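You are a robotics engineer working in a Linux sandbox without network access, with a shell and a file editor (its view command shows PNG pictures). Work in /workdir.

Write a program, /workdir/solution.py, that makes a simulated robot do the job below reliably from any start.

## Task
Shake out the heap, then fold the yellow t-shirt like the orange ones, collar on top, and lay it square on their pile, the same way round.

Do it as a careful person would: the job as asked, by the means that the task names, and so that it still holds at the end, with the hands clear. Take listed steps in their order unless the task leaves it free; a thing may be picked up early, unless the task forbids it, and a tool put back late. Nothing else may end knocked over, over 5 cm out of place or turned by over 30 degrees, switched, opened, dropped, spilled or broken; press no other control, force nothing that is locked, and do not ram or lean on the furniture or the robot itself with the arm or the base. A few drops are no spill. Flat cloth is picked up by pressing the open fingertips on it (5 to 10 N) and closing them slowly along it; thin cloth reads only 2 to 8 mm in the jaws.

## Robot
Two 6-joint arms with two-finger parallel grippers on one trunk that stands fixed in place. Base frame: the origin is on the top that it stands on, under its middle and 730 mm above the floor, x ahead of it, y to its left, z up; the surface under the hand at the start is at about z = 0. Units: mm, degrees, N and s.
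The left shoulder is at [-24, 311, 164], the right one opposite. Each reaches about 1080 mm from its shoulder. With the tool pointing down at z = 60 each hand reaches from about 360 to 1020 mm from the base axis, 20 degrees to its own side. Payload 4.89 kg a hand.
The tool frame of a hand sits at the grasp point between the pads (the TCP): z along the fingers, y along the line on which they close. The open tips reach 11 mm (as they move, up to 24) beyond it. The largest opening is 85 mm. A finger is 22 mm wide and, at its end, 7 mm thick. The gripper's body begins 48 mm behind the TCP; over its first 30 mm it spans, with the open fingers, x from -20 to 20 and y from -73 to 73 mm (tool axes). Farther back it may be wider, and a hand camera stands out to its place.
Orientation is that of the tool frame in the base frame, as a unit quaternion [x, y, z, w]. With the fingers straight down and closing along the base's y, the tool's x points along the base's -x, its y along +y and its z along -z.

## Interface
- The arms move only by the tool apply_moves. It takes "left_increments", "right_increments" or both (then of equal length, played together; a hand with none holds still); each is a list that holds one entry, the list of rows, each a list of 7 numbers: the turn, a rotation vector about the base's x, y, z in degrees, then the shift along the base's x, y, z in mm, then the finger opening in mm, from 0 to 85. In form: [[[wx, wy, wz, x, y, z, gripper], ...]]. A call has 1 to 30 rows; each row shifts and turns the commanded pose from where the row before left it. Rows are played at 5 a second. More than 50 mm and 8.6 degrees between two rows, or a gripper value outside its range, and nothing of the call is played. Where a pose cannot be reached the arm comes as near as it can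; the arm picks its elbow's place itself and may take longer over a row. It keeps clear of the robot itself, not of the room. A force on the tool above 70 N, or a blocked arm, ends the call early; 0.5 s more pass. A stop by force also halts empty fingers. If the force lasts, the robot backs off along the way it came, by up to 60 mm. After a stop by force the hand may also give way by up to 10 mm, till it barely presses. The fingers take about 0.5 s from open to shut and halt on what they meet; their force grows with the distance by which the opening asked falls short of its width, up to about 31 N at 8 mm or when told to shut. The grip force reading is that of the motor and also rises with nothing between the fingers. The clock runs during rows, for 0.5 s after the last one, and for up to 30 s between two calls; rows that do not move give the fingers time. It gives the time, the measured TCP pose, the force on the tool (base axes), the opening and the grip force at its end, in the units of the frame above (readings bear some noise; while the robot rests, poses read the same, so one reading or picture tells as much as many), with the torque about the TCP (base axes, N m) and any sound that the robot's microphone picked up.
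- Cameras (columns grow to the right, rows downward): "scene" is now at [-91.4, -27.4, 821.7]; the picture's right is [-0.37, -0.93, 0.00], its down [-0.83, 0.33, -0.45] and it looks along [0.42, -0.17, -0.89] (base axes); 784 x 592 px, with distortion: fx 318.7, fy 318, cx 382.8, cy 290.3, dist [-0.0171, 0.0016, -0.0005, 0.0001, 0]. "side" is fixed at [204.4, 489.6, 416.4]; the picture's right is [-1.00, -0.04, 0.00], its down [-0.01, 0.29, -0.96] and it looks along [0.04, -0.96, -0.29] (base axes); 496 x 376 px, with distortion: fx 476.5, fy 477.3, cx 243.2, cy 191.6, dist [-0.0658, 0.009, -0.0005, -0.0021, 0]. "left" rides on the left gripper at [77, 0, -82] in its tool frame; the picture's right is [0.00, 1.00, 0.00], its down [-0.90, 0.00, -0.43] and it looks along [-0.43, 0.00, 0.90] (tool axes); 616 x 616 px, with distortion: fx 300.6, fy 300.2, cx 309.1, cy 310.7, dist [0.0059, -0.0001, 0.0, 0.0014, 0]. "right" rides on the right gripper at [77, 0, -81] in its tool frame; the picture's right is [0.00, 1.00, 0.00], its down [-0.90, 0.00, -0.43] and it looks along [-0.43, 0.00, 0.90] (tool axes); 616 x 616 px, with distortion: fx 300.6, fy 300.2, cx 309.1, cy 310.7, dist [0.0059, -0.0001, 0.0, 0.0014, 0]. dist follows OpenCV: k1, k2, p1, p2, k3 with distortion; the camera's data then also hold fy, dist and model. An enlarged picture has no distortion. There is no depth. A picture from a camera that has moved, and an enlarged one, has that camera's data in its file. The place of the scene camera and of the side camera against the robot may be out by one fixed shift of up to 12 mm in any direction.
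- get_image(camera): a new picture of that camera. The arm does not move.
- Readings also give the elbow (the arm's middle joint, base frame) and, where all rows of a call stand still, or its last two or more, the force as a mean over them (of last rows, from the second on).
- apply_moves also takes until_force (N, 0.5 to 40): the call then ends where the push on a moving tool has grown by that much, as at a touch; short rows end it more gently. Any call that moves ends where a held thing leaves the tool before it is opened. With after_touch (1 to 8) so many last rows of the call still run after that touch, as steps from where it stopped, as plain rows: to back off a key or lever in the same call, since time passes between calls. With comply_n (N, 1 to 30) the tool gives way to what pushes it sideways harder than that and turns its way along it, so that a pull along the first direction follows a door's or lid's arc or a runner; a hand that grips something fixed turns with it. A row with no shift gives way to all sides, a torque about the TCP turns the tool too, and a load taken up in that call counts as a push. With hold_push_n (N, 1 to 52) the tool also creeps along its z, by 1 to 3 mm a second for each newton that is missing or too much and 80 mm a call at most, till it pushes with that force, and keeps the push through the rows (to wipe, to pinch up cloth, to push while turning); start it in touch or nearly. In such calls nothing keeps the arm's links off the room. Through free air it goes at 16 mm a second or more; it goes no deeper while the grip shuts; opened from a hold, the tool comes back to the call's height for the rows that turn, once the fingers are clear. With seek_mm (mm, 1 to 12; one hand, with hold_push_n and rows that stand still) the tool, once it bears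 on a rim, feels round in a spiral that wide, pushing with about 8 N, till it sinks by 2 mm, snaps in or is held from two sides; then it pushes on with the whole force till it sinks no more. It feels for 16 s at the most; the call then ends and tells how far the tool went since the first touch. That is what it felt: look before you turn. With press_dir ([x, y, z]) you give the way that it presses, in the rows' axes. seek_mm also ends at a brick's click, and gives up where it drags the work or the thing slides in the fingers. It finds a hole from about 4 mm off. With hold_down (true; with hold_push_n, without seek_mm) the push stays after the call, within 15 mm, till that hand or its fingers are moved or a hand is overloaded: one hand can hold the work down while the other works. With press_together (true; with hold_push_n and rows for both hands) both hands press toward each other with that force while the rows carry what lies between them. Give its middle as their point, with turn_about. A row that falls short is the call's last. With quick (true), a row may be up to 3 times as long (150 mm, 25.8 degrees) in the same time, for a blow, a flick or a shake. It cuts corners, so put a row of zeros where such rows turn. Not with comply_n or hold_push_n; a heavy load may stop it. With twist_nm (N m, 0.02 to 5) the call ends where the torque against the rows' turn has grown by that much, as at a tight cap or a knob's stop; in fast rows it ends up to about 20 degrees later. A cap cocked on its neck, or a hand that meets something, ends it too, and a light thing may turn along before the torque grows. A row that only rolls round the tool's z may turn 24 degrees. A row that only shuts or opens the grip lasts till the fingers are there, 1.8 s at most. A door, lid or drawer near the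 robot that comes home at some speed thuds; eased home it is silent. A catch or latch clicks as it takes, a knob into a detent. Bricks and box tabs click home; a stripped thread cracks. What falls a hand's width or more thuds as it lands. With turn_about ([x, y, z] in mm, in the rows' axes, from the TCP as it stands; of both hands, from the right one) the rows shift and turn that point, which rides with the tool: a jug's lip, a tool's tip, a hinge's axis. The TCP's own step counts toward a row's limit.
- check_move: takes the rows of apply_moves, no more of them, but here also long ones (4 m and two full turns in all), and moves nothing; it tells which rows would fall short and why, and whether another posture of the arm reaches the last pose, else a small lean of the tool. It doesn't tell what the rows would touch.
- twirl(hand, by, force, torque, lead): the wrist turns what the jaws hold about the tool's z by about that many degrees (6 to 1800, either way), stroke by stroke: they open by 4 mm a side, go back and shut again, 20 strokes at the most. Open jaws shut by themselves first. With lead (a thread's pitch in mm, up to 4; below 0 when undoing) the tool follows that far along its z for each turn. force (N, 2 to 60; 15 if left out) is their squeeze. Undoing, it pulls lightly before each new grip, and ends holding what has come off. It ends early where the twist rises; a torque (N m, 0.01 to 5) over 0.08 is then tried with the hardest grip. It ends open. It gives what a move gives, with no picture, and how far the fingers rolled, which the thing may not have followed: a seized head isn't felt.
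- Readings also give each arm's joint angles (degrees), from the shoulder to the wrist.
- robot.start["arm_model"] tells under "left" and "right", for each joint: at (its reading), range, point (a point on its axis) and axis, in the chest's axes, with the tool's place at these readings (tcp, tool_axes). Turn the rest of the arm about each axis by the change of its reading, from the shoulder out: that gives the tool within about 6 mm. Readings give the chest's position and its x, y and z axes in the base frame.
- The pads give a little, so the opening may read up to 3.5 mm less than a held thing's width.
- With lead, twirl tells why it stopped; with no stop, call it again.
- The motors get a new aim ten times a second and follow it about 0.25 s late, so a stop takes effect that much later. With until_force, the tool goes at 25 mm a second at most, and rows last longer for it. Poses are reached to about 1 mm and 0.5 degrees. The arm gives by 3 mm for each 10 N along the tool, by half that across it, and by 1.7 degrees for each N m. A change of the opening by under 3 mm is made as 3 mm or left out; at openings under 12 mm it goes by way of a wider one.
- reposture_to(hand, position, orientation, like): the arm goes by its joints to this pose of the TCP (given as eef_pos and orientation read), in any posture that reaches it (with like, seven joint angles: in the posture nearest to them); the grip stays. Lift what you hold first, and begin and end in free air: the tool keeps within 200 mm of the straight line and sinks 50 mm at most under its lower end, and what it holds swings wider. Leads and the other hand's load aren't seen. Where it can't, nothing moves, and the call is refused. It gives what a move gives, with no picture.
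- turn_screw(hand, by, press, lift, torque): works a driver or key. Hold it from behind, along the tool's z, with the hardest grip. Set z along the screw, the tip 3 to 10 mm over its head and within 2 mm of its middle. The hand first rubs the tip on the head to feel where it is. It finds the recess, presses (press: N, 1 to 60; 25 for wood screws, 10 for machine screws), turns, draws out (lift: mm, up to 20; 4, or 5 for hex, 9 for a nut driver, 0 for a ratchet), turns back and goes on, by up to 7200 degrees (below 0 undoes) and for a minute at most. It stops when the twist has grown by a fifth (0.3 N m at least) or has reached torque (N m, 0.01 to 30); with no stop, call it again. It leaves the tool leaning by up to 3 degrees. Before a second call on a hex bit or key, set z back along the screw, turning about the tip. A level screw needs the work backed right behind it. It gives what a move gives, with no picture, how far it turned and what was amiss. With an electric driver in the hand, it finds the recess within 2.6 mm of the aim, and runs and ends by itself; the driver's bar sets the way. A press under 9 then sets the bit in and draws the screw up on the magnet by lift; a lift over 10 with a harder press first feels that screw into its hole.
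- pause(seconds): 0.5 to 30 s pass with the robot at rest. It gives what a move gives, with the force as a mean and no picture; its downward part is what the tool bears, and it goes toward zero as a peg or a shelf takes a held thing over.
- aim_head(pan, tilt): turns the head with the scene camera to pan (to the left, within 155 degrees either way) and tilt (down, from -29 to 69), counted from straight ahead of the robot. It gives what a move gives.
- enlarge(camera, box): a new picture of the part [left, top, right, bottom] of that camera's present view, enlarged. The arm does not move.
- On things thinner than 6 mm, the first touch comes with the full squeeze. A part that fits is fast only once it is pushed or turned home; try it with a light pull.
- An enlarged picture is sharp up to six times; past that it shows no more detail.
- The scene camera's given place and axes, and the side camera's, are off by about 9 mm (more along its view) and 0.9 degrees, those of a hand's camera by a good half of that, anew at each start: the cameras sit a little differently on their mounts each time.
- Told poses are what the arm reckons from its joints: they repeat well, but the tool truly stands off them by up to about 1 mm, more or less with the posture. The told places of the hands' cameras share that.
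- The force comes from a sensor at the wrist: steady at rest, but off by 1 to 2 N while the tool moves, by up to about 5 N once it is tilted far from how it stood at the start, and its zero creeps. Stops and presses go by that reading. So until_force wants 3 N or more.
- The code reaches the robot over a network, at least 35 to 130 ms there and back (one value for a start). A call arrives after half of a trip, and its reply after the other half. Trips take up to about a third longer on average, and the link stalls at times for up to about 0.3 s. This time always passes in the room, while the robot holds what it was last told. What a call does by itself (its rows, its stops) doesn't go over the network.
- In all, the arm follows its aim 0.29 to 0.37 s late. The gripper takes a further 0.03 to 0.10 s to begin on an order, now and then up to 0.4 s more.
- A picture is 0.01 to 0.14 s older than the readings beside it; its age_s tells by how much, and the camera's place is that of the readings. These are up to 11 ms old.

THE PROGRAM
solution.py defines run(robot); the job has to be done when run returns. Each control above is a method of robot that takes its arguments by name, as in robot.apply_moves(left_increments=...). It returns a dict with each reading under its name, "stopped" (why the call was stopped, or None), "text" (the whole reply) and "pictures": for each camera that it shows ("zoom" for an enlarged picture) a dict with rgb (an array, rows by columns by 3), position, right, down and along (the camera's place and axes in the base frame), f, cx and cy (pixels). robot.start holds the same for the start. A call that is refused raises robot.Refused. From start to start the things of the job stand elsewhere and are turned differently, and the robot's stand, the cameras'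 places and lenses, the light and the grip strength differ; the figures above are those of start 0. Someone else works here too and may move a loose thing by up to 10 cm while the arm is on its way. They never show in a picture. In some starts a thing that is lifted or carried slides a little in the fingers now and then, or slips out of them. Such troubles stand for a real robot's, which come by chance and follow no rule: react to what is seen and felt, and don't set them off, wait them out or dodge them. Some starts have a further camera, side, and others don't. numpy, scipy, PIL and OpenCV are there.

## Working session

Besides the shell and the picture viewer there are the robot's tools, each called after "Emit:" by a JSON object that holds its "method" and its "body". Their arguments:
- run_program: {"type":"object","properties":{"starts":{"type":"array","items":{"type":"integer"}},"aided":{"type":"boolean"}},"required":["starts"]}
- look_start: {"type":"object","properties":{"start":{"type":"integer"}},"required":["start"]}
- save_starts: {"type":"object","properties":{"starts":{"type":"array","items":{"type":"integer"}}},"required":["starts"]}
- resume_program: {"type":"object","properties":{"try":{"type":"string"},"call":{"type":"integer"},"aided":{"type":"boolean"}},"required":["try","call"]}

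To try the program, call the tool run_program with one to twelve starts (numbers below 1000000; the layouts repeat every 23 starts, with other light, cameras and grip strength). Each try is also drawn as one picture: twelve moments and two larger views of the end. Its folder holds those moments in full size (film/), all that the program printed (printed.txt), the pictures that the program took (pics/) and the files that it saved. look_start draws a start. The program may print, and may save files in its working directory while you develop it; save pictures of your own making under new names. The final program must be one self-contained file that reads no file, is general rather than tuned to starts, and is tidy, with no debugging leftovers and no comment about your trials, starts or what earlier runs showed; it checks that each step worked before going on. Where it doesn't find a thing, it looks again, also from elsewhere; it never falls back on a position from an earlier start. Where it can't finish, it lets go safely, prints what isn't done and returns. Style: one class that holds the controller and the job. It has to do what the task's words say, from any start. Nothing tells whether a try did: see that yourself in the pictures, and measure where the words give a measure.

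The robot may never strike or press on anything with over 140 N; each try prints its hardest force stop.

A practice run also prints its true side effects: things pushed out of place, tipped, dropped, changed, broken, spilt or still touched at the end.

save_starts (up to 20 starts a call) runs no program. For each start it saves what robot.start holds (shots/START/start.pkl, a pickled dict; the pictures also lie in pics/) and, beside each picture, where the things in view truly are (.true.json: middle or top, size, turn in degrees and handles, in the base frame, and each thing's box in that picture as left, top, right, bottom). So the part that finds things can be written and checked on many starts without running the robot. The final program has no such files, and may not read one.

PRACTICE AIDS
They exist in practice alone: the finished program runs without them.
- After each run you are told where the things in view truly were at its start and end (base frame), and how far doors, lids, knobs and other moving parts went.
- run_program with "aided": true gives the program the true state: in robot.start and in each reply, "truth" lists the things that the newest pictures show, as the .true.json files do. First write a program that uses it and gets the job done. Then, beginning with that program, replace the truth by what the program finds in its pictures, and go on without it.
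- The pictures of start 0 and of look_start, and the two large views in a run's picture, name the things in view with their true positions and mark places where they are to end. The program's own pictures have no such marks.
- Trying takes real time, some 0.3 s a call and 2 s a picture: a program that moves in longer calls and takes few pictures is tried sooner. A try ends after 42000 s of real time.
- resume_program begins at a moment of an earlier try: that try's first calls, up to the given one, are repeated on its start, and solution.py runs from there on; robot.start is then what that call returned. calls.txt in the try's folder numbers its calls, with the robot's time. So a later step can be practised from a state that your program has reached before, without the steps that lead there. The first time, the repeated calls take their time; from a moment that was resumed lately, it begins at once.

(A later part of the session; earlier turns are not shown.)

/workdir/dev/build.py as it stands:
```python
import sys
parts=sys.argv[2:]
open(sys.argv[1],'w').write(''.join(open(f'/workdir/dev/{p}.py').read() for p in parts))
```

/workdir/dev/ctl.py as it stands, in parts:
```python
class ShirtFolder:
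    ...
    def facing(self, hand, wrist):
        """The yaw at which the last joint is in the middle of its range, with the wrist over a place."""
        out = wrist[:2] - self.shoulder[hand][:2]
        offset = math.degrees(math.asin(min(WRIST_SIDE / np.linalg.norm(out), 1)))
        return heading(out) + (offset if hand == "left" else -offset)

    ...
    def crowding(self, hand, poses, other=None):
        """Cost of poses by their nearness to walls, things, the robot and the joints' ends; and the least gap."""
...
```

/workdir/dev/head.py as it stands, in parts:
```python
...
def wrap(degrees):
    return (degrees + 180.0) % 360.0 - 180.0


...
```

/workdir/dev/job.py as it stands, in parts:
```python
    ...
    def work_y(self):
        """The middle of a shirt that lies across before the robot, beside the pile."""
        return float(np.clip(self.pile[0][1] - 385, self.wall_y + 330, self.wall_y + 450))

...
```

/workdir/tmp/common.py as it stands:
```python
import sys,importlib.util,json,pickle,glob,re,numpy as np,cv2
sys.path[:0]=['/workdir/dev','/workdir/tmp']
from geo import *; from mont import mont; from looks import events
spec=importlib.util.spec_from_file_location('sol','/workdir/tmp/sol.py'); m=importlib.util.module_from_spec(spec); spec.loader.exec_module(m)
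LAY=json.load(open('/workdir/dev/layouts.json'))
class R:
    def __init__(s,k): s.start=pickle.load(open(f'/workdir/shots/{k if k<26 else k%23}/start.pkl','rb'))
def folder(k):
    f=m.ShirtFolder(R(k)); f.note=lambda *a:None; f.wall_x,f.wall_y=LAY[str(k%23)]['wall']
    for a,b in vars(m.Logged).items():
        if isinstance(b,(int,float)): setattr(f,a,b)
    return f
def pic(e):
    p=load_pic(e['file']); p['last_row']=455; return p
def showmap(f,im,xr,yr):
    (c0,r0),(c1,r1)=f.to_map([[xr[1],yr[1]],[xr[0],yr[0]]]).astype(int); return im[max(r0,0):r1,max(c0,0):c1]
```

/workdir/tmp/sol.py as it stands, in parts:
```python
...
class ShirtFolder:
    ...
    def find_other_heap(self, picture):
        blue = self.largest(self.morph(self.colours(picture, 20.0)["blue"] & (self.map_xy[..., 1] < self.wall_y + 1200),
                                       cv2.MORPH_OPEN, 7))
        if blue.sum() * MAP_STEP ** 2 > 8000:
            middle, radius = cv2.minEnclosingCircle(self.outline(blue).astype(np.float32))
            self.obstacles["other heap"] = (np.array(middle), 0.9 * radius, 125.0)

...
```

View /workdir/tmp/m1.png

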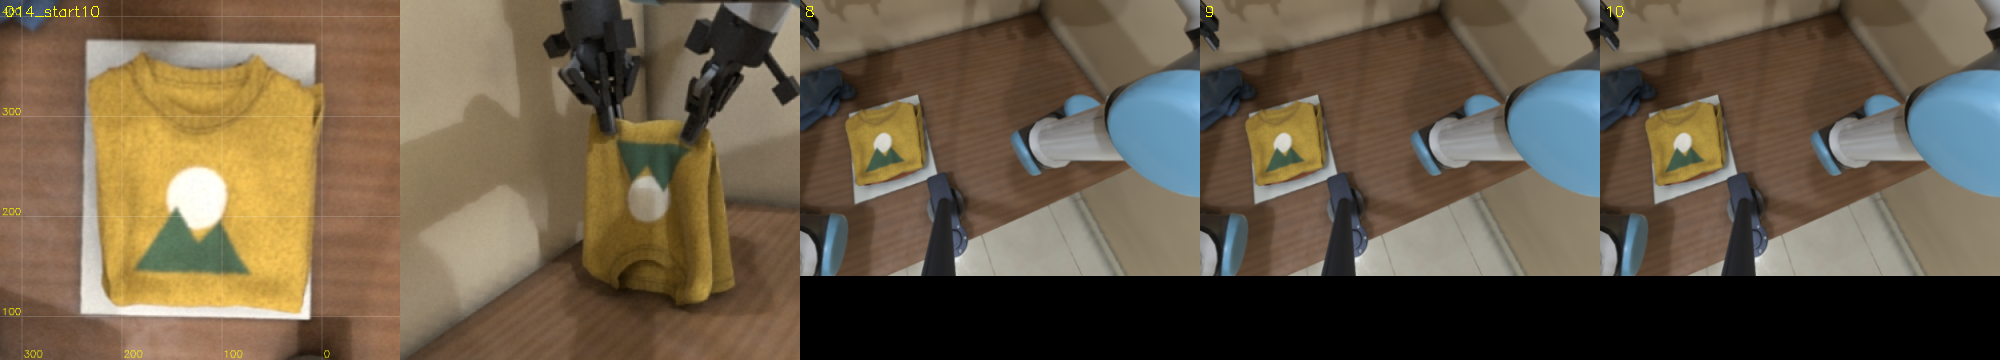

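View /workdir/runs/014_start10/film.png

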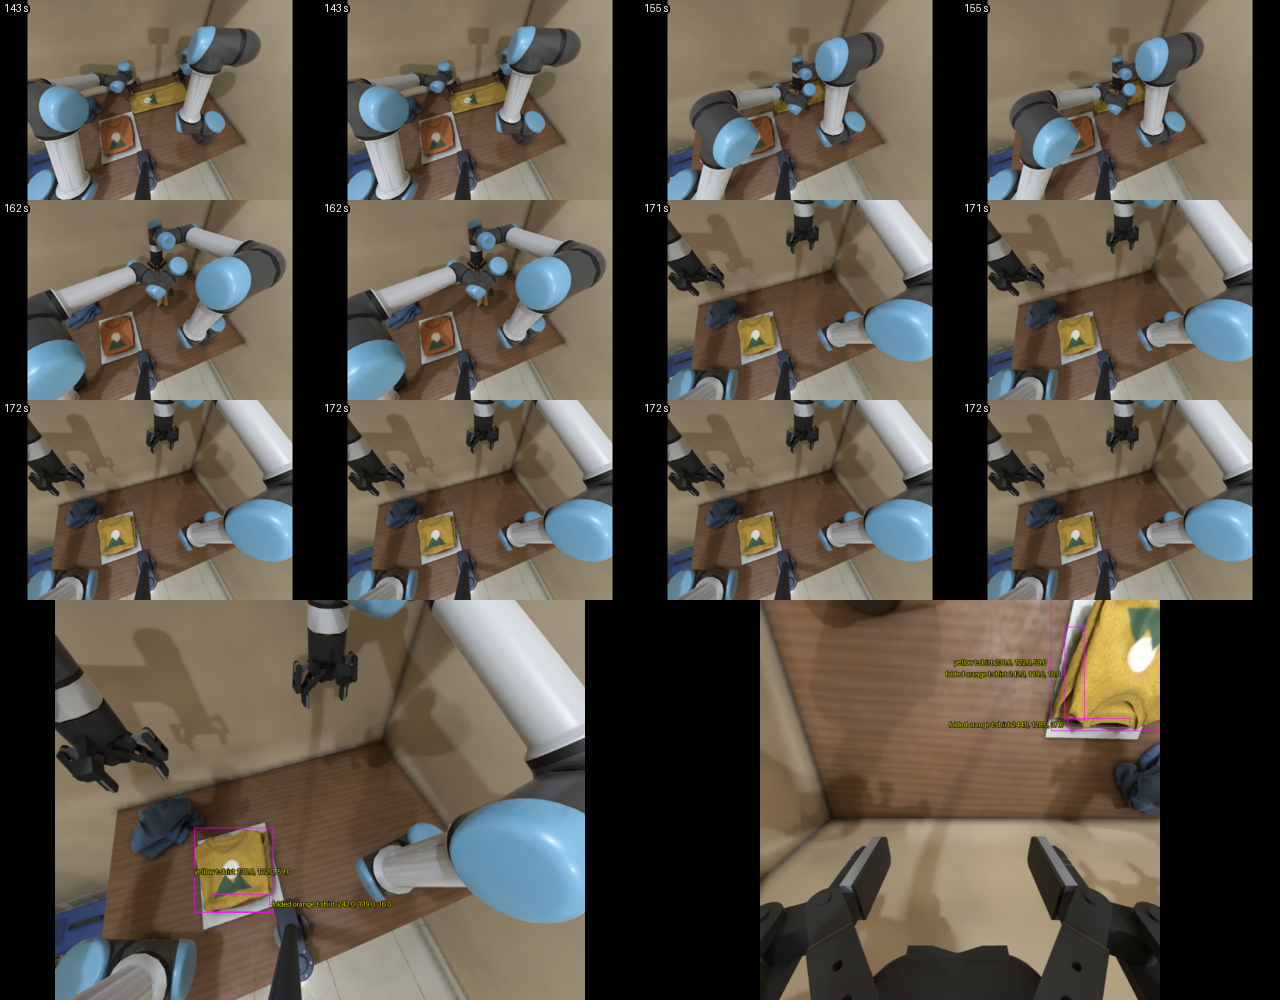

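```bash
cd /workdir; cat tmp/looks.py tmp/holds.py tmp/late2.py tmp/plan1.py; cat dev/layouts.json | tr -d ' \n' | head -c 2500
```

```text
import sys,re,glob,os,numpy as np,cv2
sys.path.insert(0,'/workdir/tmp')
from geo import *; from mont import mont
def events(d):
    """(call no, camera, picture file, following notes)"""
    L=open(d+'/log.txt').read().split('\n'); ev=[]; files=sorted(glob.glob(d+'/pics/*.png')); files=[f for f in files if not os.path.basename(f).startswith('000')]
    k=0;t=0
    for i,l in enumerate(L):
        m=re.match(r'#(\d+) t=([\d.]+)',l)
        if m: t=float(m.group(2))
        m=re.match(r"#(\d+) .*get_image.*'camera': '(\w+)'",l)
        if m:
            notes=[]
            for x in L[i+1:]:
                if x.startswith('#'): break
                notes.append(x)
            ev.append(dict(n=int(m.group(1)),cam=m.group(2),file=files[k] if k<len(files) else None,notes=notes,t=t)); k+=1
    return ev
def view(e,xr=(80,680),yr=(-680,200),z=4):
    im=ortho(load_pic(e['file']),z,xr,yr,1.6)
    for x in e['notes']:
        if x.startswith('pinch'):
            for h,p in eval(x[6:]).items(): cv2.circle(im,(int((yr[1]-p[1])/1.6),int((xr[1]-p[0])/1.6)),7,(0,0,255) if h=='right' else (255,0,0),2)
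    return im
if __name__=='__main__':
    run=sys.argv[1]; kind=sys.argv[2]; ims=[];lab=[]
    for s in sys.argv[3:]:
        for e in events(f'/workdir/runs/{run}_start{s}'):
            n=' '.join(e['notes'])
            if e['file'] and (('L' in kind and re.search('match|box',n)) or ('T' in kind and 'trailing' in n)):
                ims.append(view(e)); m=re.search(r'match (\d+)',n); lab.append(f"{s} t{e['t']:.0f} "+(m.group(1) if m else 'tr'))
    mont(ims,'/workdir/tmp/m1.png',5,390,lab)
from looks import *
import sol as m, json
class R: pass
def folder(s):
    r=R(); r.start=pickle.load(open(f'/workdir/shots/{s}/start.pkl','rb')); f=m.Logged(r); f.note=lambda *a:None
    L=json.load(open('/workdir/dev/layouts.json'))[str(int(s)%23)]; f.wall_x,f.wall_y=L['wall']; f.pile=(np.array(L['pile'][:2],float),L['pile'][2],np.array([230,202.])); f.obstacles['pile']=(f.pile[0],145.,47.)
    return f
if __name__=='__main__':
    ims=[];lab=[];xr=(80,680);yr=(-680,200); P=lambda p:(int((yr[1]-p[1])/1.6),int((xr[1]-p[0])/1.6))
    for run in sys.argv[1].split(','):
      for d in sorted(glob.glob(f'/workdir/runs/{run}_start*')):
        s=d.split('start')[-1]; f=folder(s)
        for e in events(d):
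            if e['cam']!='right' or not e['file'] or not any(n.startswith('match') for n in e['notes']): continue
            p=load_pic(e['file']); p['last_row']=440
            try: mask,motif=f.find_shirt(p)
            except m.Trouble as t: print(s,e['t'],t); continue
            match=f.match_pattern(mask)
            if not match or match['score']<float(sys.argv[2]): continue
            h=f.side_hold(mask,match); im=ortho(p,4,xr,yr,1.6,False); o,A=match['frame']
            for q,ok in zip(o+match['points']@A,match['fits']): cv2.circle(im,P(q),2,(0,255,0) if ok else (0,0,200),-1)
            face=(np.linalg.norm(f.map_xy[motif]-o-325*A[1],axis=1)<90).sum()
            if h:
                for k,g in h[0].items(): cv2.circle(im,P(g.place),9,(0,0,255) if k=='right' else (255,0,0),3)
            ims.append(im); lab.append(f"{s} t{e['t']:.0f} {match['score']:.0f} {h and (bool(h[1]),h[2])} f{face}")
    mont(ims,'/workdir/tmp/m1.png',6,325,lab)
import sys,importlib.util,json,numpy as np,cv2
sys.path[:0]=['/workdir/dev','/workdir/tmp']
from mock import Mock
from mont import mont
spec=importlib.util.spec_from_file_location('sol','/workdir/tmp/sol.py'); m=importlib.util.module_from_spec(spec); spec.loader.exec_module(m)
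def draw(r,y0=400):
    c=r.c; im=np.full((330,520,3),90,np.uint8); s=2.2
    P=lambda x:np.stack([(y0-x[...,1])/s,(700-x[...,0])/s],-1)
    px,py,a=r.L['pile']; a=np.radians(a); M=np.array([[np.cos(a),np.sin(a)],[-np.sin(a),np.cos(a)]])
    cv2.fillPoly(im,[P(np.array([(115,103),(115,-103),(-115,-103),(-115,103)])@M+[px,py]).astype(np.int32)],(60,120,210))
    X=c.x[c.T]; up=np.cross(X[:,1]-X[:,0],X[:,2]-X[:,0])[:,2]>0; mm=c.uv[c.T].mean(1)
    for t in np.argsort(c.layer[c.T].mean(1)*1e3+X[...,2].mean(1)):
        col=(70,200,230) if up[t] else (40,140,170)
        if up[t] and np.hypot(mm[t,0],mm[t,1]-338)<30: col=(255,255,255)
        cv2.fillConvexPoly(im,P(X[t]).astype(np.int32),col)
    return im
def place(r,mid,ang,fold=None,kb=.05,mu=.7,damp=.965):
    c=r.c; uv=c.uv.copy(); c.kb=kb;c.mu=mu;c.damp=damp; z=np.full(len(uv),4.)
    if fold:
        o=np.abs(uv[:,0])>fold; uv[o,0]=np.sign(uv[o,0])*(2*fold-np.abs(uv[o,0])); z[o]=2
    a=np.radians(ang); c.x=np.c_[mid+np.outer(uv[:,1]-240,[np.cos(a),np.sin(a)])+np.outer(uv[:,0],[np.sin(a),-np.cos(a)]),z]; c.v*=0; c.layer[:]=z*1e-3
def go(start,ang,mode,**var):
    r=Mock(start); f=m.Exp(r); f.wall_x,f.wall_y=r.wx,r.wy; notes=[]
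    f.note=lambda *a: notes.append(' '.join(str(np.round(x,1).tolist() if isinstance(x,(np.ndarray,float,np.floating)) else x) for x in a))
    for k,v in var.items(): setattr(f,k,v)
    f.go_and_look(); f.locate_pile(); ims=[]
    if mode=='strip': place(r,np.array([r.wx-95-f.half_width(),f.work_y()]),ang,f.half_width()); f.sides_folded=True
    else: place(r,np.array([r.wx-290,f.work_y()]),ang)
    for k in range(2):
        try: done=f.next_step()
        except m.Trouble as e: notes.append('TROUBLE '+str(e)); break
        f.go_and_look(); ims.append(draw(r))
        if done: break
    while len(ims)<2: ims.append(np.zeros((330,520,3),np.uint8))
    print(start,ang,round(r.clock),*[n[:130] for n in notes if n.startswith(('TROU','      tight','box','hold','==','span'))],sep='\n   ')
    return ims
if __name__=='__main__':
    ims=[];lab=[]
    for s in sys.argv[2:]:
        for ang in (90,-90):
            ims+=go(int(s),ang,sys.argv[1])[:1 if sys.argv[1]=='strip' else 2]; lab+=[f'{s} {ang}']*(1 if sys.argv[1]=='strip' else 2)
    mont(ims,'/workdir/tmp/m1.png',4,400,lab)
from late2 import *
for s in sys.argv[1:]:
  for ang in (90,-90):
    r=Mock(int(s)); f=m.Exp(r); f.wall_x,f.wall_y=r.wx,r.wy; notes=[]; f.plans.clear()
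    f.note=lambda *a: notes.append(' '.join(str(np.round(x,1).tolist() if isinstance(x,(np.ndarray,float,np.floating)) else x) for x in a))
    f.go_and_look(); f.locate_pile(); place(r,np.array([r.wx-95-f.half_width(),f.work_y()]),ang,f.half_width()); f.sides_folded=True
    try: f.next_step(); f.go_and_look()
    except m.Trouble as e: notes.append('TROUBLE '+str(e))
    print(s,ang,*[n[:100] for n in notes if n.startswith(('TROU','      tight'))],sep=' | ')
    P=max(f.plans,key=lambda p:len(p['left']))
    for h in ('left','right'): print('    ',h[0],*[np.round(P[h][i]).astype(int).tolist() for i in (0,-12,-8,-4,-1)])
{"0":{"wall":[650.0,-660.0],"heap":[283.0,-137.0],"type":"A","pile":[248.0,127.0,2.0]},"1":{"wall":[500.0,-710.0],"heap":[113.0,-169.0],"type":"B","pile":[65,215,-2]},"2":{"wall":[650.0,-660.0],"heap":[263.0,-119.0],"type":"B","pile":[274.0,109.0,2.0]},"3":{"wall":[650.0,-660.0],"heap":[263.0,-119.0],"type":"B","pile":[232.0,190.0,0.0]},"4":{"wall":[500.0,-710.0],"heap":[113.0,-169.0],"type":"B","pile":[60,200,0]},"5":{"wall":[650.0,-660.0],"heap":[283.0,-137.0],"type":"A","pile":[241.0,142.0,8.0]},"6":{"wall":[650.0,-660.0],"heap":[283.0,-137.0],"type":"A","pile":[193,220,0]},"7":{"wall":[650.0,-660.0],"heap":[263.0,-119.0],"type":"B","pile":[207,169,3]},"8":{"wall":[650.0,-660.0],"heap":[263.0,-119.0],"type":"B","pile":[230.0,216.0,-4.0]},"9":{"wall":[650.0,-660.0],"heap":[283.0,-137.0],"type":"A","pile":[226,205,15]},"10":{"wall":[650.0,-660.0],"heap":[283.0,-137.0],"type":"A","pile":[244.0,128.0,0.0]},"11":{"wall":[600.0,-710.0],"heap":[233.0,-187.0],"type":"A","pile":[135,210,3]},"12":{"wall":[650.0,-660.0],"heap":[283.0,-137.0],"type":"A","pile":[237,152,2]},"13":{"wall":[600.0,-610.0],"heap":[233.0,-87.0],"type":"A","pile":[160,215,3]},"14":{"wall":[650.0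,-660.0],"heap":[283.0,-137.0],"type":"A","pile":[267.0,136.0,-1.0]},"15":{"wall":[650.0,-660.0],"heap":[283.0,-137.0],"type":"A","pile":[217,193,3]},"16":{"wall":[650.0,-660.0],"heap":[283.0,-137.0],"type":"A","pile":[225.0,174.0,1.0]},"17":{"wall":[650.0,-660.0],"heap":[263.0,-119.0],"type":"B","pile":[236.0,183.0,-6.0]},"18":{"wall":[600.0,-710.0],"heap":[213.0,-169.0],"type":"B","pile":[140,210,0]},"19":{"wall":[600.0,-710.0],"heap":[233.0,-187.0],"type":"A","pile":[140,210,0]},"20":{"wall":[650.0,-660.0],"heap":[263.0,-119.0],"type":"B","pile":[218.0,207.0,4.0]},"21":{"wall":[600.0,-610.0],"heap":[213.0,-69.0],"type":"B","pile":[160,215,0]},"22":{"wall":[650.0,-610.0],"heap":[283.0,-87.0],"type":"A","pile":[219.0,180.0,9.0]}}
```

```bash
cd /workdir; cat dev/mock.py dev/runmock.py dev/ids.py | head -220; cat tmp/geo.py tmp/mont.py
```

```text
"""Rough local stand-in for the robot: PBD single-sheet cloth, flat-shaded pictures. Only for catching bugs."""
import numpy as np, cv2, pickle, json, time, os, math
from scipy.spatial.transform import Rotation as Rot
import sys; sys.path.insert(0,'/workdir/tmp')
from geo import project, ray
HALF=[(0,0),(168,0),(175,286),(216,266),(279,352),(220,400),(156,436),(74,468),(60,481),(0,471)]
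POLY=np.array(HALF+[(-a,b) for a,b in HALF[::-1][1:-1]],np.float32)
class Refused(Exception): pass
class Cloth:
    def __init__(s,h=22.):
        from scipy.spatial import Delaunay
        pts=[]
        for a,b in zip(POLY,np.roll(POLY,-1,0)):
            n=max(1,round(np.linalg.norm(b-a)/h)); pts+=[a+(b-a)*i/n for i in range(n)]
        for j,v in enumerate(np.arange(0,500,h*.866)):
            for u in np.arange(-300,300,h)+h/2*(j%2):
                if cv2.pointPolygonTest(POLY,(float(u),float(v)),True)>h*.55: pts.append((u,v))
        s.uv=np.array(pts,float); T=Delaunay(s.uv).simplices
        ar=lambda t:(s.uv[t[1]]-s.uv[t[0]])[0]*(s.uv[t[2]]-s.uv[t[0]])[1]-(s.uv[t[1]]-s.uv[t[0]])[1]*(s.uv[t[2]]-s.uv[t[0]])[0]
        s.T=np.array([t if ar(t)>0 else t[::-1] for t in T if cv2.pointPolygonTest(POLY,tuple(map(float,s.uv[t].mean(0))),True)>1])
        E={}
        for t in s.T:
            for i in range(3): E.setdefault(tuple(sorted((t[i],t[(i+1)%3]))),[]).append(t[(i+2)%3])
        s.E=np.array(list(E)); s.L=np.linalg.norm(s.uv[s.E[:,0]]-s.uv[s.E[:,1]],axis=1)
        import scipy.sparse as sp
        n=len(s.uv); m=len(s.E)
        s.D=sp.csr_matrix((np.r_[np.ones(m),-np.ones(m)],(np.r_[np.arange(m),np.arange(m)],np.r_[s.E[:,0],s.E[:,1]])),shape=(m,n))
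        r=[];c=[];v=[];k=0
        for e,o in E.items():
            if len(o)==2:
                ids=[*e,*o]; w=np.linalg.svd(np.vstack([s.uv[ids].T-s.uv[ids].mean(0)[:,None],np.ones(4)]))[2][-1]
                r+=[k]*4;c+=ids;v+=list(w);k+=1
        B=sp.csr_matrix((v,(r,c)),shape=(k,n)); s.K=(B.T@B).tocsr()
        s.mu=0.7; s.damp=0.975; s.dt=1/100; s.ks=60.; s.kb=0.25; s.pins={}; s.fac={}
        s.key=[int(np.argmin(np.linalg.norm(s.uv-p,axis=1))) for p in [(-168,0),(168,0),(-279,352),(279,352),(0,471)]]
        s.layer=np.zeros(n); s.t=0
    def solver(s,ids):
        import scipy.sparse as sp, scipy.sparse.linalg as sl
        k=tuple(ids)
        if k not in s.fac:
            d=np.ones(len(s.uv)); d[list(ids)]+=300
            s.fac={k:sl.splu((sp.diags(d)+s.ks*s.D.T@s.D+s.kb*s.K).tocsc())}
        return s.fac[k]
    def step(s,targets,floor,wx,wy):
        s.t+=s.dt; x0=s.x; s.v*=s.damp; s.v[:,2]-=9810*s.dt
        y=x0+s.v*s.dt; ids=[i for h in s.pins for i in s.pins[h][0]]; S=s.solver(ids); x=y.copy(); f=floor(x0)+2
        ext=np.zeros_like(x) if not hasattr(s,'ext') else s.ext
        for it in range(6):
            d=s.D@x; d*=(s.L/np.maximum(np.linalg.norm(d,axis=1),1e-6))[:,None]
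            rhs=y+s.ks*(s.D.T@d)+ext
            for h,(I,off) in s.pins.items(): rhs[I]+=300*(targets[h]+off)
            x=S.solve(rhs)
            ext[:,2]=np.maximum(ext[:,2]+(f-x[:,2]),0)
            t=ext[:,:2]-(x-x0)[:,:2]; n=np.linalg.norm(t,axis=1); ext[:,:2]=t*np.minimum(1,s.mu*ext[:,2]/np.maximum(n,1e-9))[:,None]
        s.ext=ext; x[:,0]=np.minimum(x[:,0],wx-2); x[:,1]=np.maximum(x[:,1],wy+2); x[:,2]=np.maximum(x[:,2],f-3)
        s.v=(x-x0)/s.dt; s.x=x; up=x[:,2]>f+12; s.layer[up]=s.t
class Mock:
    Refused=Refused
    def __init__(s,start,out=None,aided=True,seed=0,slips=()):
        s.out=out; s.aided=aided; s.n=0; s.rng=np.random.default_rng(seed+start); s.slips=list(slips)
        if out: os.makedirs(out,exist_ok=True); os.system(f'rm -f {out}/*.png')
        s.start=pickle.load(open(f'/workdir/shots/{start}/start.pkl','rb')); st=s.start
        s.L=json.load(open('/workdir/dev/layouts.json'))[str(start%23)]
        s.wx,s.wy=s.L['wall']; s.p={};s.R={};s.g={};s.mount={}; s.clock=0.
        for h in('left','right'):
            s.p[h]=np.array(st[h+'_eef_pos']); s.R[h]=Rot.from_quat(st[h+'_orientation']).as_matrix(); s.g[h]=85.
            c=st['pictures'][h]; s.mount[h]={k:s.R[h].T@(c[k]-(s.p[h] if k=='position' else 0)) for k in('position','right','down','along')}
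        c=s.c=Cloth(); hc=np.array(s.L['heap']); a=s.rng.uniform(0,6.28)
        q=(c.uv-[0,235])@np.array([[np.cos(a),np.sin(a)],[-np.sin(a),np.cos(a)]])
        c.x=np.c_[q*0.38+hc,45+40*np.sin(q[:,0]/22)*np.cos(q[:,1]/25)]; c.v=np.zeros_like(c.x); s.asleep=True; s.rest=0
        s.F={h:np.zeros(3) for h in s.p}
        if aided: s.start['truth']=s.truth()
    def floor(s,x):
        px,py,a=s.L['pile']; a=np.radians(a); d=x[:,:2]-[px,py]; u=d@[np.cos(a),np.sin(a)]; v=d@[-np.sin(a),np.cos(a)]
        return 47*np.clip(np.minimum(135-abs(u),120-abs(v))/14,0,1)
    def truth(s):
        c=s.c; k=c.x[c.key].round().tolist(); px,py,a=s.L['pile']
        return [dict(name='yellow t-shirt',centre=c.x.mean(0).round().tolist(),own_corners=k[:4],neck=k[4],lies_open=0.5),dict(name='folded orange t-shirt',centre=[px,py,37],yaw=a-90,size=[215,244,21])]
    def tip(s,h): return s.p[h]+24*s.R[h][:,2]
    def read(s,stopped=None):
        r=dict(stopped=stopped,text='',clock=round(s.clock,1),pictures={})
        for h in s.p:
            r[h+'_eef_pos']=s.p[h].round(1).tolist(); r[h+'_orientation']=Rot.from_matrix(s.R[h]).as_quat().round(3).tolist(); r[h+'_force']=s.F[h].tolist()
            r[h+'_finger_gap']=max(s.g[h],3.5) if h in s.c.pins else s.g[h]; r[h+'_grasp_force']=20. if s.g[h]<1 else 0.
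        return r
    def sim(s,T,a=None):
        c=s.c; b={h:s.tip(h) for h in s.p}; a=a or b; n=round(T/c.dt); s.clock+=T
        if c.pins: s.asleep=False; s.rest=0
        if s.asleep: return
        for i in range(n): c.step({h:a[h]+(b[h]-a[h])*(i+1)/n for h in b},s.floor,s.wx,s.wy)
        s.rest+=T
        if s.rest>1.2: s.asleep=True; c.v*=0
    def apply_moves(s,left_increments=None,right_increments=None,quick=False,until_force=None,hold_push_n=None,press_dir=None,**kw):
        rows={h:np.array(r[0],float) for h,r in(('left',left_increments),('right',right_increments)) if r is not None}
        n={len(r) for r in rows.values()}; k=3 if quick else 1
        assert len(n)==1 and 1<=max(n)<=30 and not(quick and hold_push_n)
        for r in rows.values():
            assert np.isfinite(r).all()
            if np.linalg.norm(r[:,:3],axis=1).max()>8.6*k or np.linalg.norm(r[:,3:6],axis=1).max()>50*k or r[:,6].min()<0 or r[:,6].max()>85: raise Refused('row too long')
        stopped=None; c=s.c
        for i in range(max(n)):
            a={h:s.tip(h) for h in s.p}; T=0.2
            for h,r in rows.items():
                s.p[h]=s.p[h]+r[i,3:6]; R=Rot.from_rotvec(r[i,:3],degrees=True).as_matrix(); s.R[h]=R@s.R[h]
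                if h in c.pins: c.pins[h]=(c.pins[h][0],c.pins[h][1]@R.T)
                if hold_push_n: s.p[h][2]-=np.clip(s.tip(h)[2]-s.floor(s.tip(h)[None])[0]-2,0,4)
                if until_force: T=max(T,np.linalg.norm(r[i,3:6])/25)
                if r[i,6]<1 and s.g[h]>=1:
                    t=s.tip(h); d=c.x-t; I=np.where((np.hypot(d[:,0],d[:,1])<21)&(d[:,2]>-(25 if t[2]<100 else 10))&(d[:,2]<60))[0]
                    if len(I): c.pins[h]=(I,d[I]*[1,1,0])
                if r[i,6]>8: c.pins.pop(h,None)
                if not r[i,:6].any() and r[i,6]!=s.g[h]: T=0.5
                s.g[h]=r[i,6]
            s.sim(T,a)
            if s.slips and s.clock>s.slips[0] and c.pins and c.x[:,2].max()>150:
                s.slips.pop(0); c.pins.pop(list(c.pins)[0]); stopped='the held thing left the tool'; break
            if until_force and len(c.pins)==2:
                (I,o),(J,p)=c.pins['left'],c.pins['right']
                if (np.linalg.norm(c.x[I][:,None]-c.x[J],axis=-1)-np.linalg.norm(c.uv[I][:,None]-c.uv[J],axis=-1)).max()>4: stopped='touch'; break
        s.sim(0.5); s.n+=1
        return s.read(stopped)
    def pause(s,seconds): s.sim(seconds); s.n+=1; return s.read()
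    def aim_head(s,pan,tilt): s.sim(1.); s.n+=1; return s.read()
    def check_move(s,**k): return s.read()
    def render(s,cam):
        p=dict(s.start['pictures'][cam])
        if cam in s.p:
            for k,v in s.mount[cam].items(): p[k]=s.R[cam]@v+(s.p[cam] if k=='position' else 0)
        H,W=p['rgb'].shape[:2]; im=np.zeros((H,W,3),np.uint8); im[:]=(150,130,100)
        def poly(P,col,sub=1):
            P=np.array(P,float)
            if sub>1: P=np.vstack([a+(b-a)*np.arange(sub)[:,None]/sub for a,b in zip(P,np.roll(P,-1,0))])
            q=P-p['position']; z=q@p['along']; P=P[z>0.35*np.linalg.norm(q,axis=1)]
            if len(P)>2: cv2.fillPoly(im,[(project(p,P)*8).astype(np.int32)],col,shift=3)
        for i in range(8):
            for j in range(12):
                x0,y0=s.wx-93.75*i,s.wy+100*j; poly([(x0,y0,0),(x0-94,y0,0),(x0-94,y0+100,0),(x0,y0+100,0)],(125,92,72))
        px,py,a=s.L['pile']; a=np.radians(a); M=np.array([[np.cos(a),np.sin(a)],[-np.sin(a),np.cos(a)]])
        def pp(P,z,col): poly(np.c_[np.array(P)@M+[px,py],np.full(len(P),z)],col,6)
        box=lambda a,b:[(a,b),(a,-b),(-a,-b),(-a,b)]; circ=lambda x,y,r:[(x+r*np.cos(t),y+r*np.sin(t)) for t in np.arange(0,6.28,.4)]
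        pp(box(150,125),6,(215,215,215))
        for z in(10,20,30,40): pp(box(115,103),z,(205,125,78))
        pp(circ(-10,0,30),45,(240,238,235)); pp([(-20,0),(-90,55),(-90,-55)],45,(85,112,90))
        for z,r in((0,125),(60,90),(110,40)): poly([(*q,z) for q in circ(s.wx-148,s.wy+993,r)],(70,90,130))
        c=s.c; X=c.x[c.T]; nrm=np.cross(X[:,1]-X[:,0],X[:,2]-X[:,0]); front=((p['position']-X[:,0])*nrm).sum(1)>0
        fl=s.floor(c.x); order=np.argsort(np.maximum((c.x[:,2]-fl)[c.T].mean(1),12)*1e3+c.layer[c.T].mean(1))
        U=(project(p,c.x)*8).astype(np.int32); ok=((c.x-p['position'])@p['along']>30)[c.T].all(1); m=c.uv[c.T].mean(1)
        for t in order:
            if not ok[t]: continue
            col=(190,160,72)
            if front[t]:
                if np.hypot(m[t,0],m[t,1]-338)<30: col=(240,238,235)
                elif 267<m[t,1]<335-abs(m[t,0])*1.15: col=(85,112,90)
            cv2.fillConvexPoly(im,U[c.T[t]],col,shift=3)
        for h in s.p:
            for k in np.arange(8,260,14):
                for side in(-1,1):
                    q=s.tip(h)-s.R[h][:,2]*(k+(10 if s.g[h]>70 else 0))+s.R[h][:,1]*side*((s.g[h]/2+5) if k<90 else 15); z=(q-p['position'])@p['along']
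                    if z>45: cv2.circle(im,tuple(project(p,q).astype(int).tolist()),int(p['f']*(9 if k<100 else 30)/z),(35,34,33),-1)
        p['rgb']=np.clip(im+s.rng.normal(0,2,im.shape),0,255).astype(np.uint8); return p
    def get_image(s,camera):
        p=s.render(camera); s.n+=1; s.clock+=0.1; r=s.read(); r['pictures']={camera:p}
        if s.aided: r['truth']=s.truth()
        if s.out: cv2.imwrite(f'{s.out}/{s.n:03d}_{camera}.png',p['rgb'][:,:,::-1])
        return r
    def enlarge(s,camera,box):
        r=s.get_image(camera); r['pictures']={'zoom':r['pictures'][camera]}; return r
import sys,os,importlib.util,time
sys.path[:0]=['/workdir/dev','/workdir/tmp']
from mock import Mock
spec=importlib.util.spec_from_file_location('sol',sys.argv[1]); m=importlib.util.module_from_spec(spec); spec.loader.exec_module(m)
for a in sys.argv[2:]:
    s,_,seed=a.partition(':'); out=f'/workdir/tmp/mock{s}'; r=Mock(int(s),out,seed=int(seed or 0)); os.chdir(out)
    if os.path.exists('log.txt'): os.remove('log.txt')
    t=time.time(); print(a,end=' '); m.run(r); print('   real',round(time.time()-t),'clock',round(r.clock))
IDS={0: (388.5, 381.1, 319), 1: (387.7, 350.8, 352), 2: (561.1, 366.7, 396), 3: (385.8, 510.5, 357), 4: (386.6, 340.1, 380), 5: (475.2, 357.1, 326), 6: (388.0, 424.3, 412), 7: (558.3, 405.9, 362), 8: (560.0, 379.4, 317), 9: (560.8, 485.1, 315), 10: (474.3, 414.7, 347), 11: (473.6, 468.6, 319), 12: (560.7, 330.0, 349), 13: (474.5, 461.6, 317), 14: (386.4, 329.0, 326), 15: (561.0, 474.0, 315), 16: (388.6, 340.4, 380), 17: (474.7, 381.3, 352), 18: (387.2, 309.4, 333), 19: (474.6, 337.3, 370), 20: (385.3, 453.9, 375), 21: (470.9, 440.0, 356), 22: (557.0, 455.9, 315), 23: (474.0, 334.5, 384), 24: (388.2, 374.9, 364), 25: (559.4, 346.2, 344)}
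def start_id(st):
    k=(st["left_eef_pos"][0],st["right_eef_pos"][0],round(st["pictures"]["scene"]["f"]))
    return min(IDS,key=lambda i:sum(abs(a-b) for a,b in zip(IDS[i],k)))
import numpy as np, cv2, pickle, json
def load_pic(path):
    d=json.load(open(path.replace('.png','.json')))
    p={k:(np.array(v) if isinstance(v,list) else v) for k,v in d.items()}
    p['rgb']=cv2.imread(path)[:,:,::-1].copy()
    return p
def project(p,P):
    P=np.asarray(P,float)-p['position']
    z=P@p['along']; x=P@p['right']/z; y=P@p['down']/z
    if 'dist' in p:
        k1,k2,p1,p2,k3=p['dist']; r2=x*x+y*y
        g=1+k1*r2+k2*r2*r2+k3*r2**3
        x,y=x*g+2*p1*x*y+p2*(r2+2*x*x), y*g+p1*(r2+2*y*y)+2*p2*x*y
    u=p['f']*x+p['cx']; v=p.get('fy',p['f'])*y+p['cy']
    u=np.where(z>1,u,-1e4)
    return np.stack([u,v],-1)
def ray(p,uv):
    uv=np.asarray(uv,float).reshape(-1,1,2)
    K=np.array([[p['f'],0,p['cx']],[0,p.get('fy',p['f']),p['cy']],[0,0,1]])
    n=cv2.undistortPoints(uv,K,np.array(p.get('dist',np.zeros(5)),float)).reshape(-1,2)
    return n[:,:1]*p['right']+n[:,1:]*p['down']+p['along']
def onplane(p,uv,z=0):
    d=ray(p,uv); t=(z-p['position'][2])/d[:,2]
    return p['position']+d*t[:,None]
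def ortho(p,z=0,xr=(-250,750),yr=(-850,750),s=1.5,grid=True):
    xs=np.arange(xr[1],xr[0],-s); ys=np.arange(yr[1],yr[0],-s)
    Y,X=np.meshgrid(ys,xs)
    uv=project(p,np.stack([X,Y,np.full_like(X,z)],-1)).astype(np.float32)
    im=cv2.remap(p['rgb'][:,:,::-1],uv[...,0],uv[...,1],cv2.INTER_LINEAR)
    if grid:
        o=im.copy()
        for x in range(-1000,1000,100):
            r=int((xr[1]-x)/s); cv2.line(o,(0,r),(im.shape[1],r),(255,255,255),1); cv2.putText(im,str(x),(2,r-2),0,0.4,(0,255,255),1)
        for y in range(-1000,1000,100):
            c=int((yr[1]-y)/s); cv2.line(o,(c,0),(c,im.shape[0]),(255,255,255),1); cv2.putText(im,str(y),(c+2,im.shape[0]-4),0,0.4,(0,255,255),1)
        im=cv2.addWeighted(im,0.8,o,0.2,0)
    return im
import sys, cv2, numpy as np
def mont(files, out, cols=4, w=480, labels=None):
    ims=[]
    for i,f in enumerate(files):
        im=cv2.imread(f) if isinstance(f,str) else f
        h=int(im.shape[0]*w/im.shape[1]); im=cv2.resize(im,(w,h),interpolation=cv2.INTER_AREA)
        cv2.putText(im,str(labels[i]) if labels else (f[-28:] if isinstance(f,str) else str(i)),(4,16),0,0.5,(0,255,255),1)
        ims.append(im)
    H=max(i.shape[0] for i in ims)
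    ims=[np.pad(i,((0,H-i.shape[0]),(0,0),(0,0))) for i in ims]
    while len(ims)%cols: ims.append(np.zeros_like(ims[0]))
    cv2.imwrite(out,np.vstack([np.hstack(ims[i:i+cols]) for i in range(0,len(ims),cols)]))
if __name__=='__main__':
    mont(sys.argv[4:],sys.argv[1],int(sys.argv[2]),int(sys.argv[3]))
```

```bash
cd /workdir; python3 dev/build.py tmp/sol.py head ctl survey match job log ids e4; cd tmp; OMP_NUM_THREADS=1 python3 holds.py 010 380
```

```text
(no output)
```

View /workdir/tmp/m1.png

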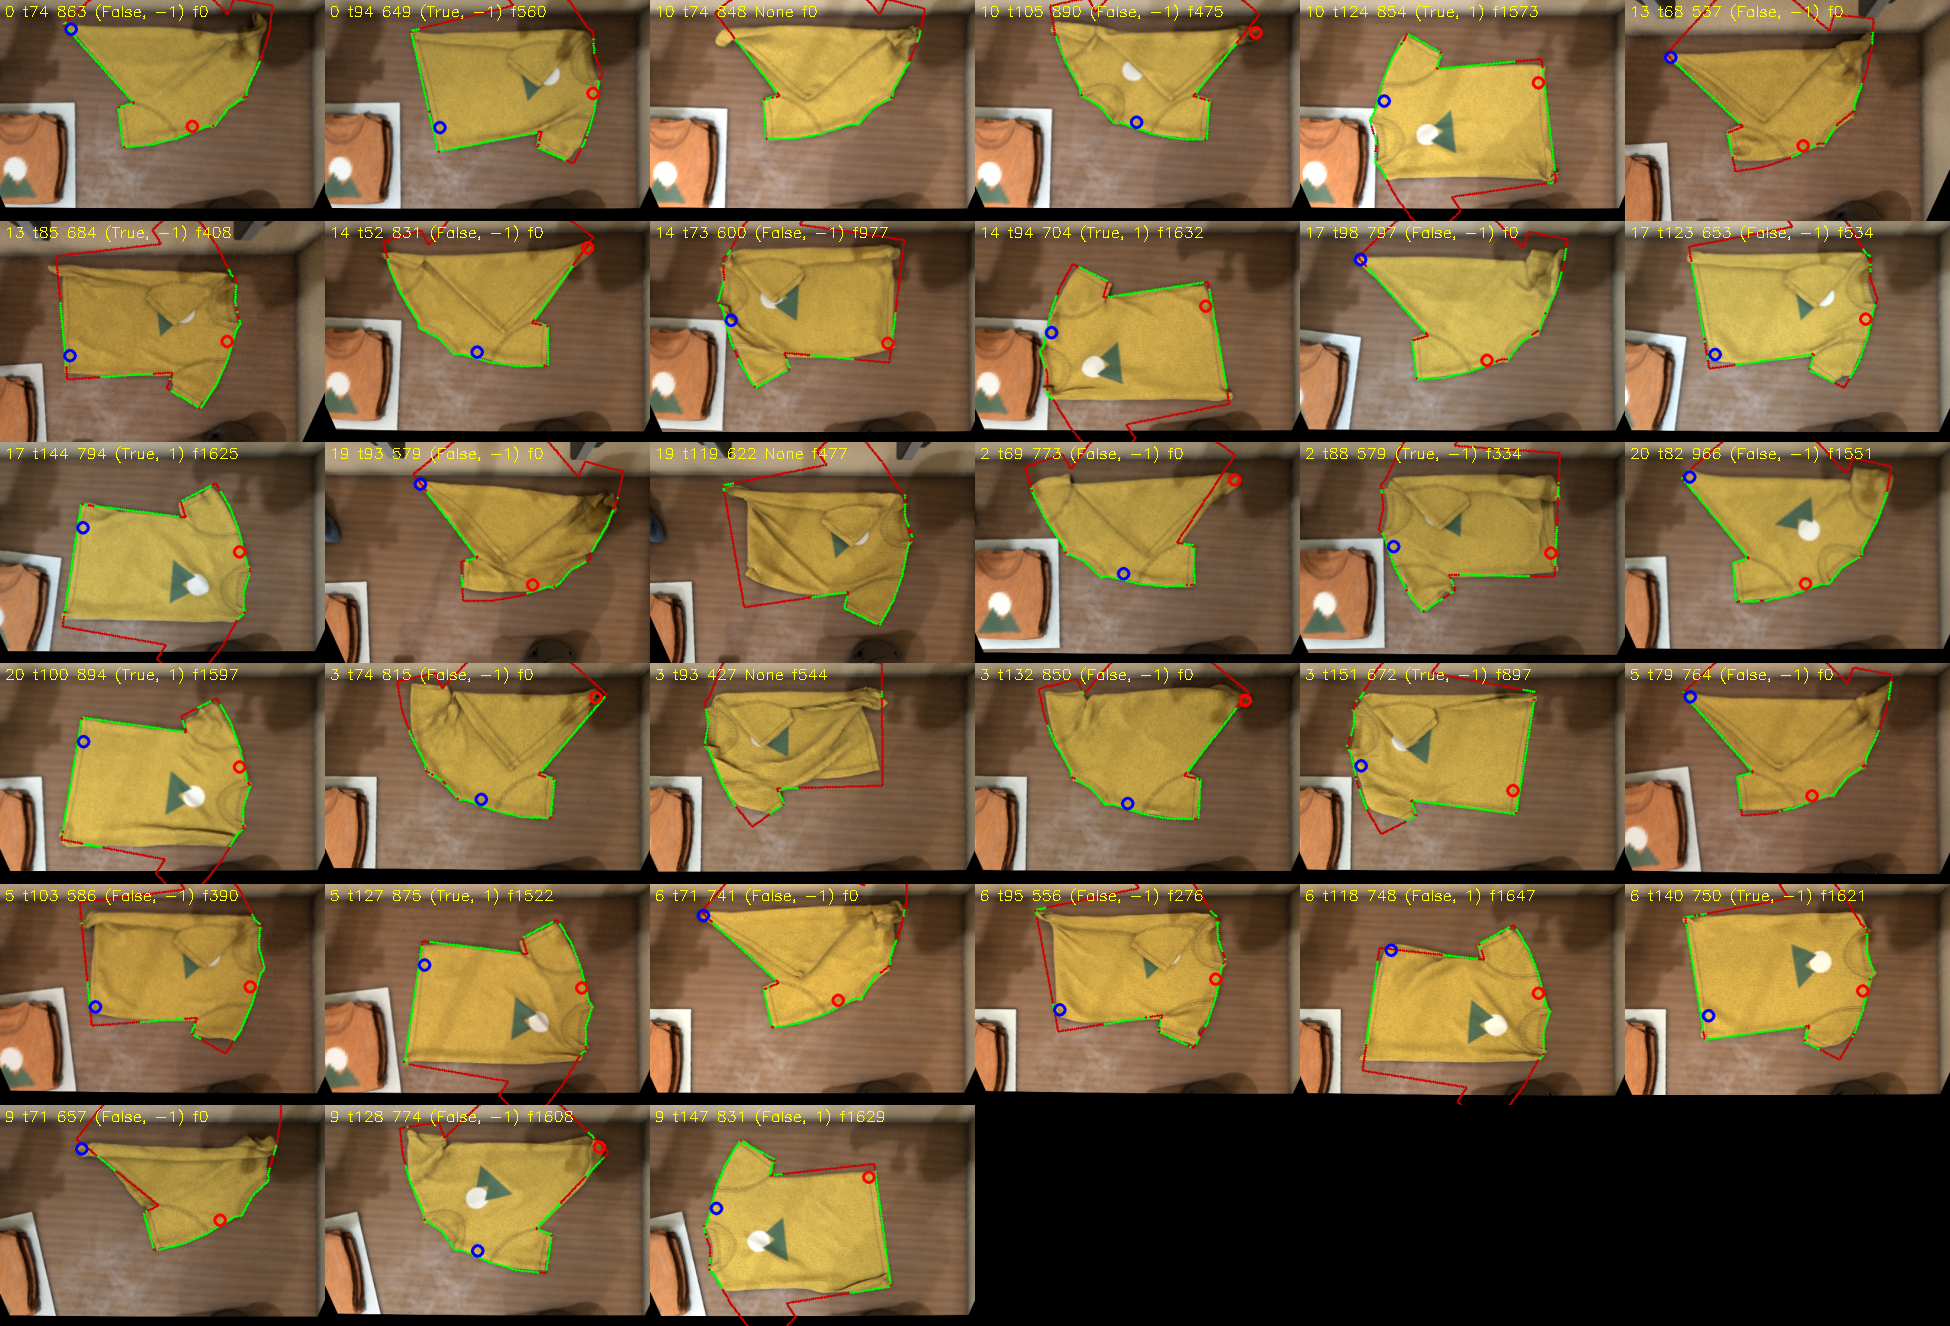

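```bash
cd /workdir/tmp; cat > st1.py <<'EOF'
from common import *
import itertools
HANDS=m.HANDS; D=m.direction
def explore(k,collar,span=100,line_off=0):
    f=folder(k); L=LAY[str(k)]; mid=np.array(L['pile'][:2],float); ang=L['pile'][2]; f.pile=(mid,ang,np.array([230,202.]))
    f.obstacles['pile']=(mid,145.,47.); f.obstacles['other heap']=(np.array([f.wall_x-148,f.wall_y+993]),115.,125.)
    waist=np.array([f.wall_x-95-95,f.work_y()-20]); ahead=D(ang); end=mid-(118-22)*ahead
    keys=[(waist,collar+90,8,[0]),(waist,collar+90,225,[-20,0,20]),(end+262*ahead,ang+90,270,[-20,0,20]),(end+140*ahead,ang+90,172,[-20,-10,0,10,20]),(end+50*ahead,ang+90,113,[-20,-10,0,10,20,30]),(end,ang+90,67,[-20,-10,0,10,20,30])]
    res=[]
    for fl,fr,ll,lr in itertools.product((0,180),(0,180),range(-20,41,10),range(-20,41,10)):
        gaps=[];tl=[]
        for c,line,z,tilts in keys:
            P={}
            for h,side,flip,lean in(('left',1,fl,ll),('right',-1,fr,lr)):
                p=c+side*span/2*D(line); fac=f.facing(h,p)
                yaw=line-90-90*side+flip
                P[h]=np.array([[*p,z,yaw,*(-side*lean*D(line)+t*D(line-90))] for t in tilts])
            n=len(tilts); A=np.repeat(P['left'][:,None],n,1); B=np.repeat(P['right'][None],n,0)
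            g=np.minimum(f.crowding('left',A,B)[1],f.crowding('right',B,A)[1]); i=np.unravel_index(g.argmax(),g.shape); gaps.append(g.max()); tl.append((tilts[i[0]],tilts[i[1]]))
        # joint 6 may not wrap on the way
        ok=True
        for h,side,flip in(('left',1,fl),('right',-1,fr)):
            y0=collar-90*side+flip; f0=f.facing(h,waist+side*span/2*D(collar+90)); y0=f0+m.wrap(y0-f0); y1=y0+m.wrap(ang-collar); f1=f.facing(h,end+side*span/2*D(ang+90))
            if abs(y1-f1)>175: ok=False
        if ok: res.append((min(gaps),min(gaps[:4]),fl,fr,ll,lr,np.round(gaps).astype(int).tolist(),tl[-1]))
    res.sort(key=lambda r:-(r[0]+0.3*r[1]))
    print(k,L['pile'],collar); [print('     ',*r[2:]) for r in res[:3]]
for k in map(int,sys.argv[1:]):
    for c in (90,-90): explore(k,c)
EOF
OMP_NUM_THREADS=1 python3 st1.py 0 6 9 20 13 11 1
```

```text
0 [248.0, 127.0, 2.0] 90
      0 180 20 10 [19, 31, 31, 31, 31, -4] (-20, -20)
      0 180 10 20 [-8, -6, 37, 37, 37, 33] (-20, 10)
      0 180 20 20 [-8, -6, 52, 52, 40, -4] (-20, -20)
0 [248.0, 127.0, 2.0] -90
      0 0 0 20 [19, 39, 60, 60, 60, 49] (-20, 0)
      0 0 -10 20 [19, 47, 47, 47, 54, 47] (20, -20)
      0 0 10 10 [14, 22, 60, 60, 59, 33] (-20, -20)
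6 [193, 220, 0] 90
      0 180 0 20 [-17, -6, 22, 22, -18, -45] (30, -20)
      0 0 0 20 [-39, -6, 60, 60, -18, -45] (30, -20)
      0 180 10 20 [-8, -6, 37, 37, -47, -59] (30, -20)
6 [193, 220, 0] -90
      0 0 -20 30 [10, 39, 39, 39, 33, 4] (-10, -20)
      180 0 -10 30 [4, 7, 7, 7, 16, 7] (20, -20)
      0 0 -20 20 [-4, 24, 24, 24, 20, 4] (-10, 0)
9 [226, 205, 15] 90
      0 180 0 20 [-17, -6, 22, 22, 17, 7] (30, -20)
      0 180 10 20 [-8, -6, 37, 37, -5, -22] (10, -20)
      0 180 10 10 [-17, 16, 16, 16, -5, -22] (10, -20)
9 [226, 205, 15] -90
      0 0 0 20 [39, 39, 60, 60, 21, 7] (30, -20)
      0 0 -10 20 [14, 47, 47, 47, 42, 30] (30, -20)
      0 0 -10 30 [11, 58, 59, 59, 48, 30] (30, -20)
20 [218.0, 207.0, 4.0] 90
      0 180 0 20 [-17, -6, 22, 22, 8, -19] (10, -20)
      0 0 0 20 [-39, -6, 60, 60, 8, -19] (10, -20)
      0 180 20 10 [19, 31, 31, 31, -51, -59] (20, -20)
20 [218.0, 207.0, 4.0] -90
      0 0 -20 30 [10, 39, 39, 39, 39, 32] (-10, 10)
      0 0 -10 20 [14, 47, 47, 47, 38, 7] (0, -20)
      0 0 -10 30 [11, 58, 59, 59, 38, 7] (0, -20)
13 [160, 215, 3] 90
      0 0 0 20 [-14, -6, 60, 47, -24, -17] (30, -20)
      0 180 0 20 [-14, -6, 22, 22, -24, -17] (30, -20)
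      0 180 10 20 [-8, -6, 37, 18, -48, -34] (30, -20)
13 [160, 215, 3] -90
      0 0 -20 30 [5, 39, 39, 39, 29, 19] (30, -20)
      0 0 -10 20 [16, 47, 47, 47, 4, 0] (30, -20)
      180 0 -10 30 [4, 7, 7, 7, 7, 3] (10, 0)
11 [135, 210, 3] 90
      0 180 0 20 [-18, -6, 22, 22, -18, 2] (30, -20)
      0 180 10 20 [-8, -6, 37, -4, -39, -17] (30, -20)
      0 180 10 10 [-18, 16, 16, -4, -39, -17] (30, -20)
11 [135, 210, 3] -90
      0 0 -10 10 [-3, 32, 32, 32, 4, 18] (30, -20)
      0 0 0 10 [18, 39, 53, 28, -18, 2] (30, -20)
      180 0 10 10 [-3, 16, 16, -4, -2, -17] (30, -20)
1 [65, 215, -2] 90
      0 0 10 -20 [-63, 10, -4, -30, -13, -10] (30, 10)
      0 0 0 -10 [-64, 18, 18, 10, 4, 1] (30, -20)
      0 0 10 -10 [-64, 32, 20, -30, -13, 14] (30, -20)
1 [65, 215, -2] -90
      0 0 0 0 [-4, 38, 36, 10, 4, 11] (30, -20)
      180 0 0 0 [-30, -14, -14, -14, 1, 1] (30, -20)
      0 0 10 -10 [-10, 3, 20, -30, -13, 14] (30, -20)
```

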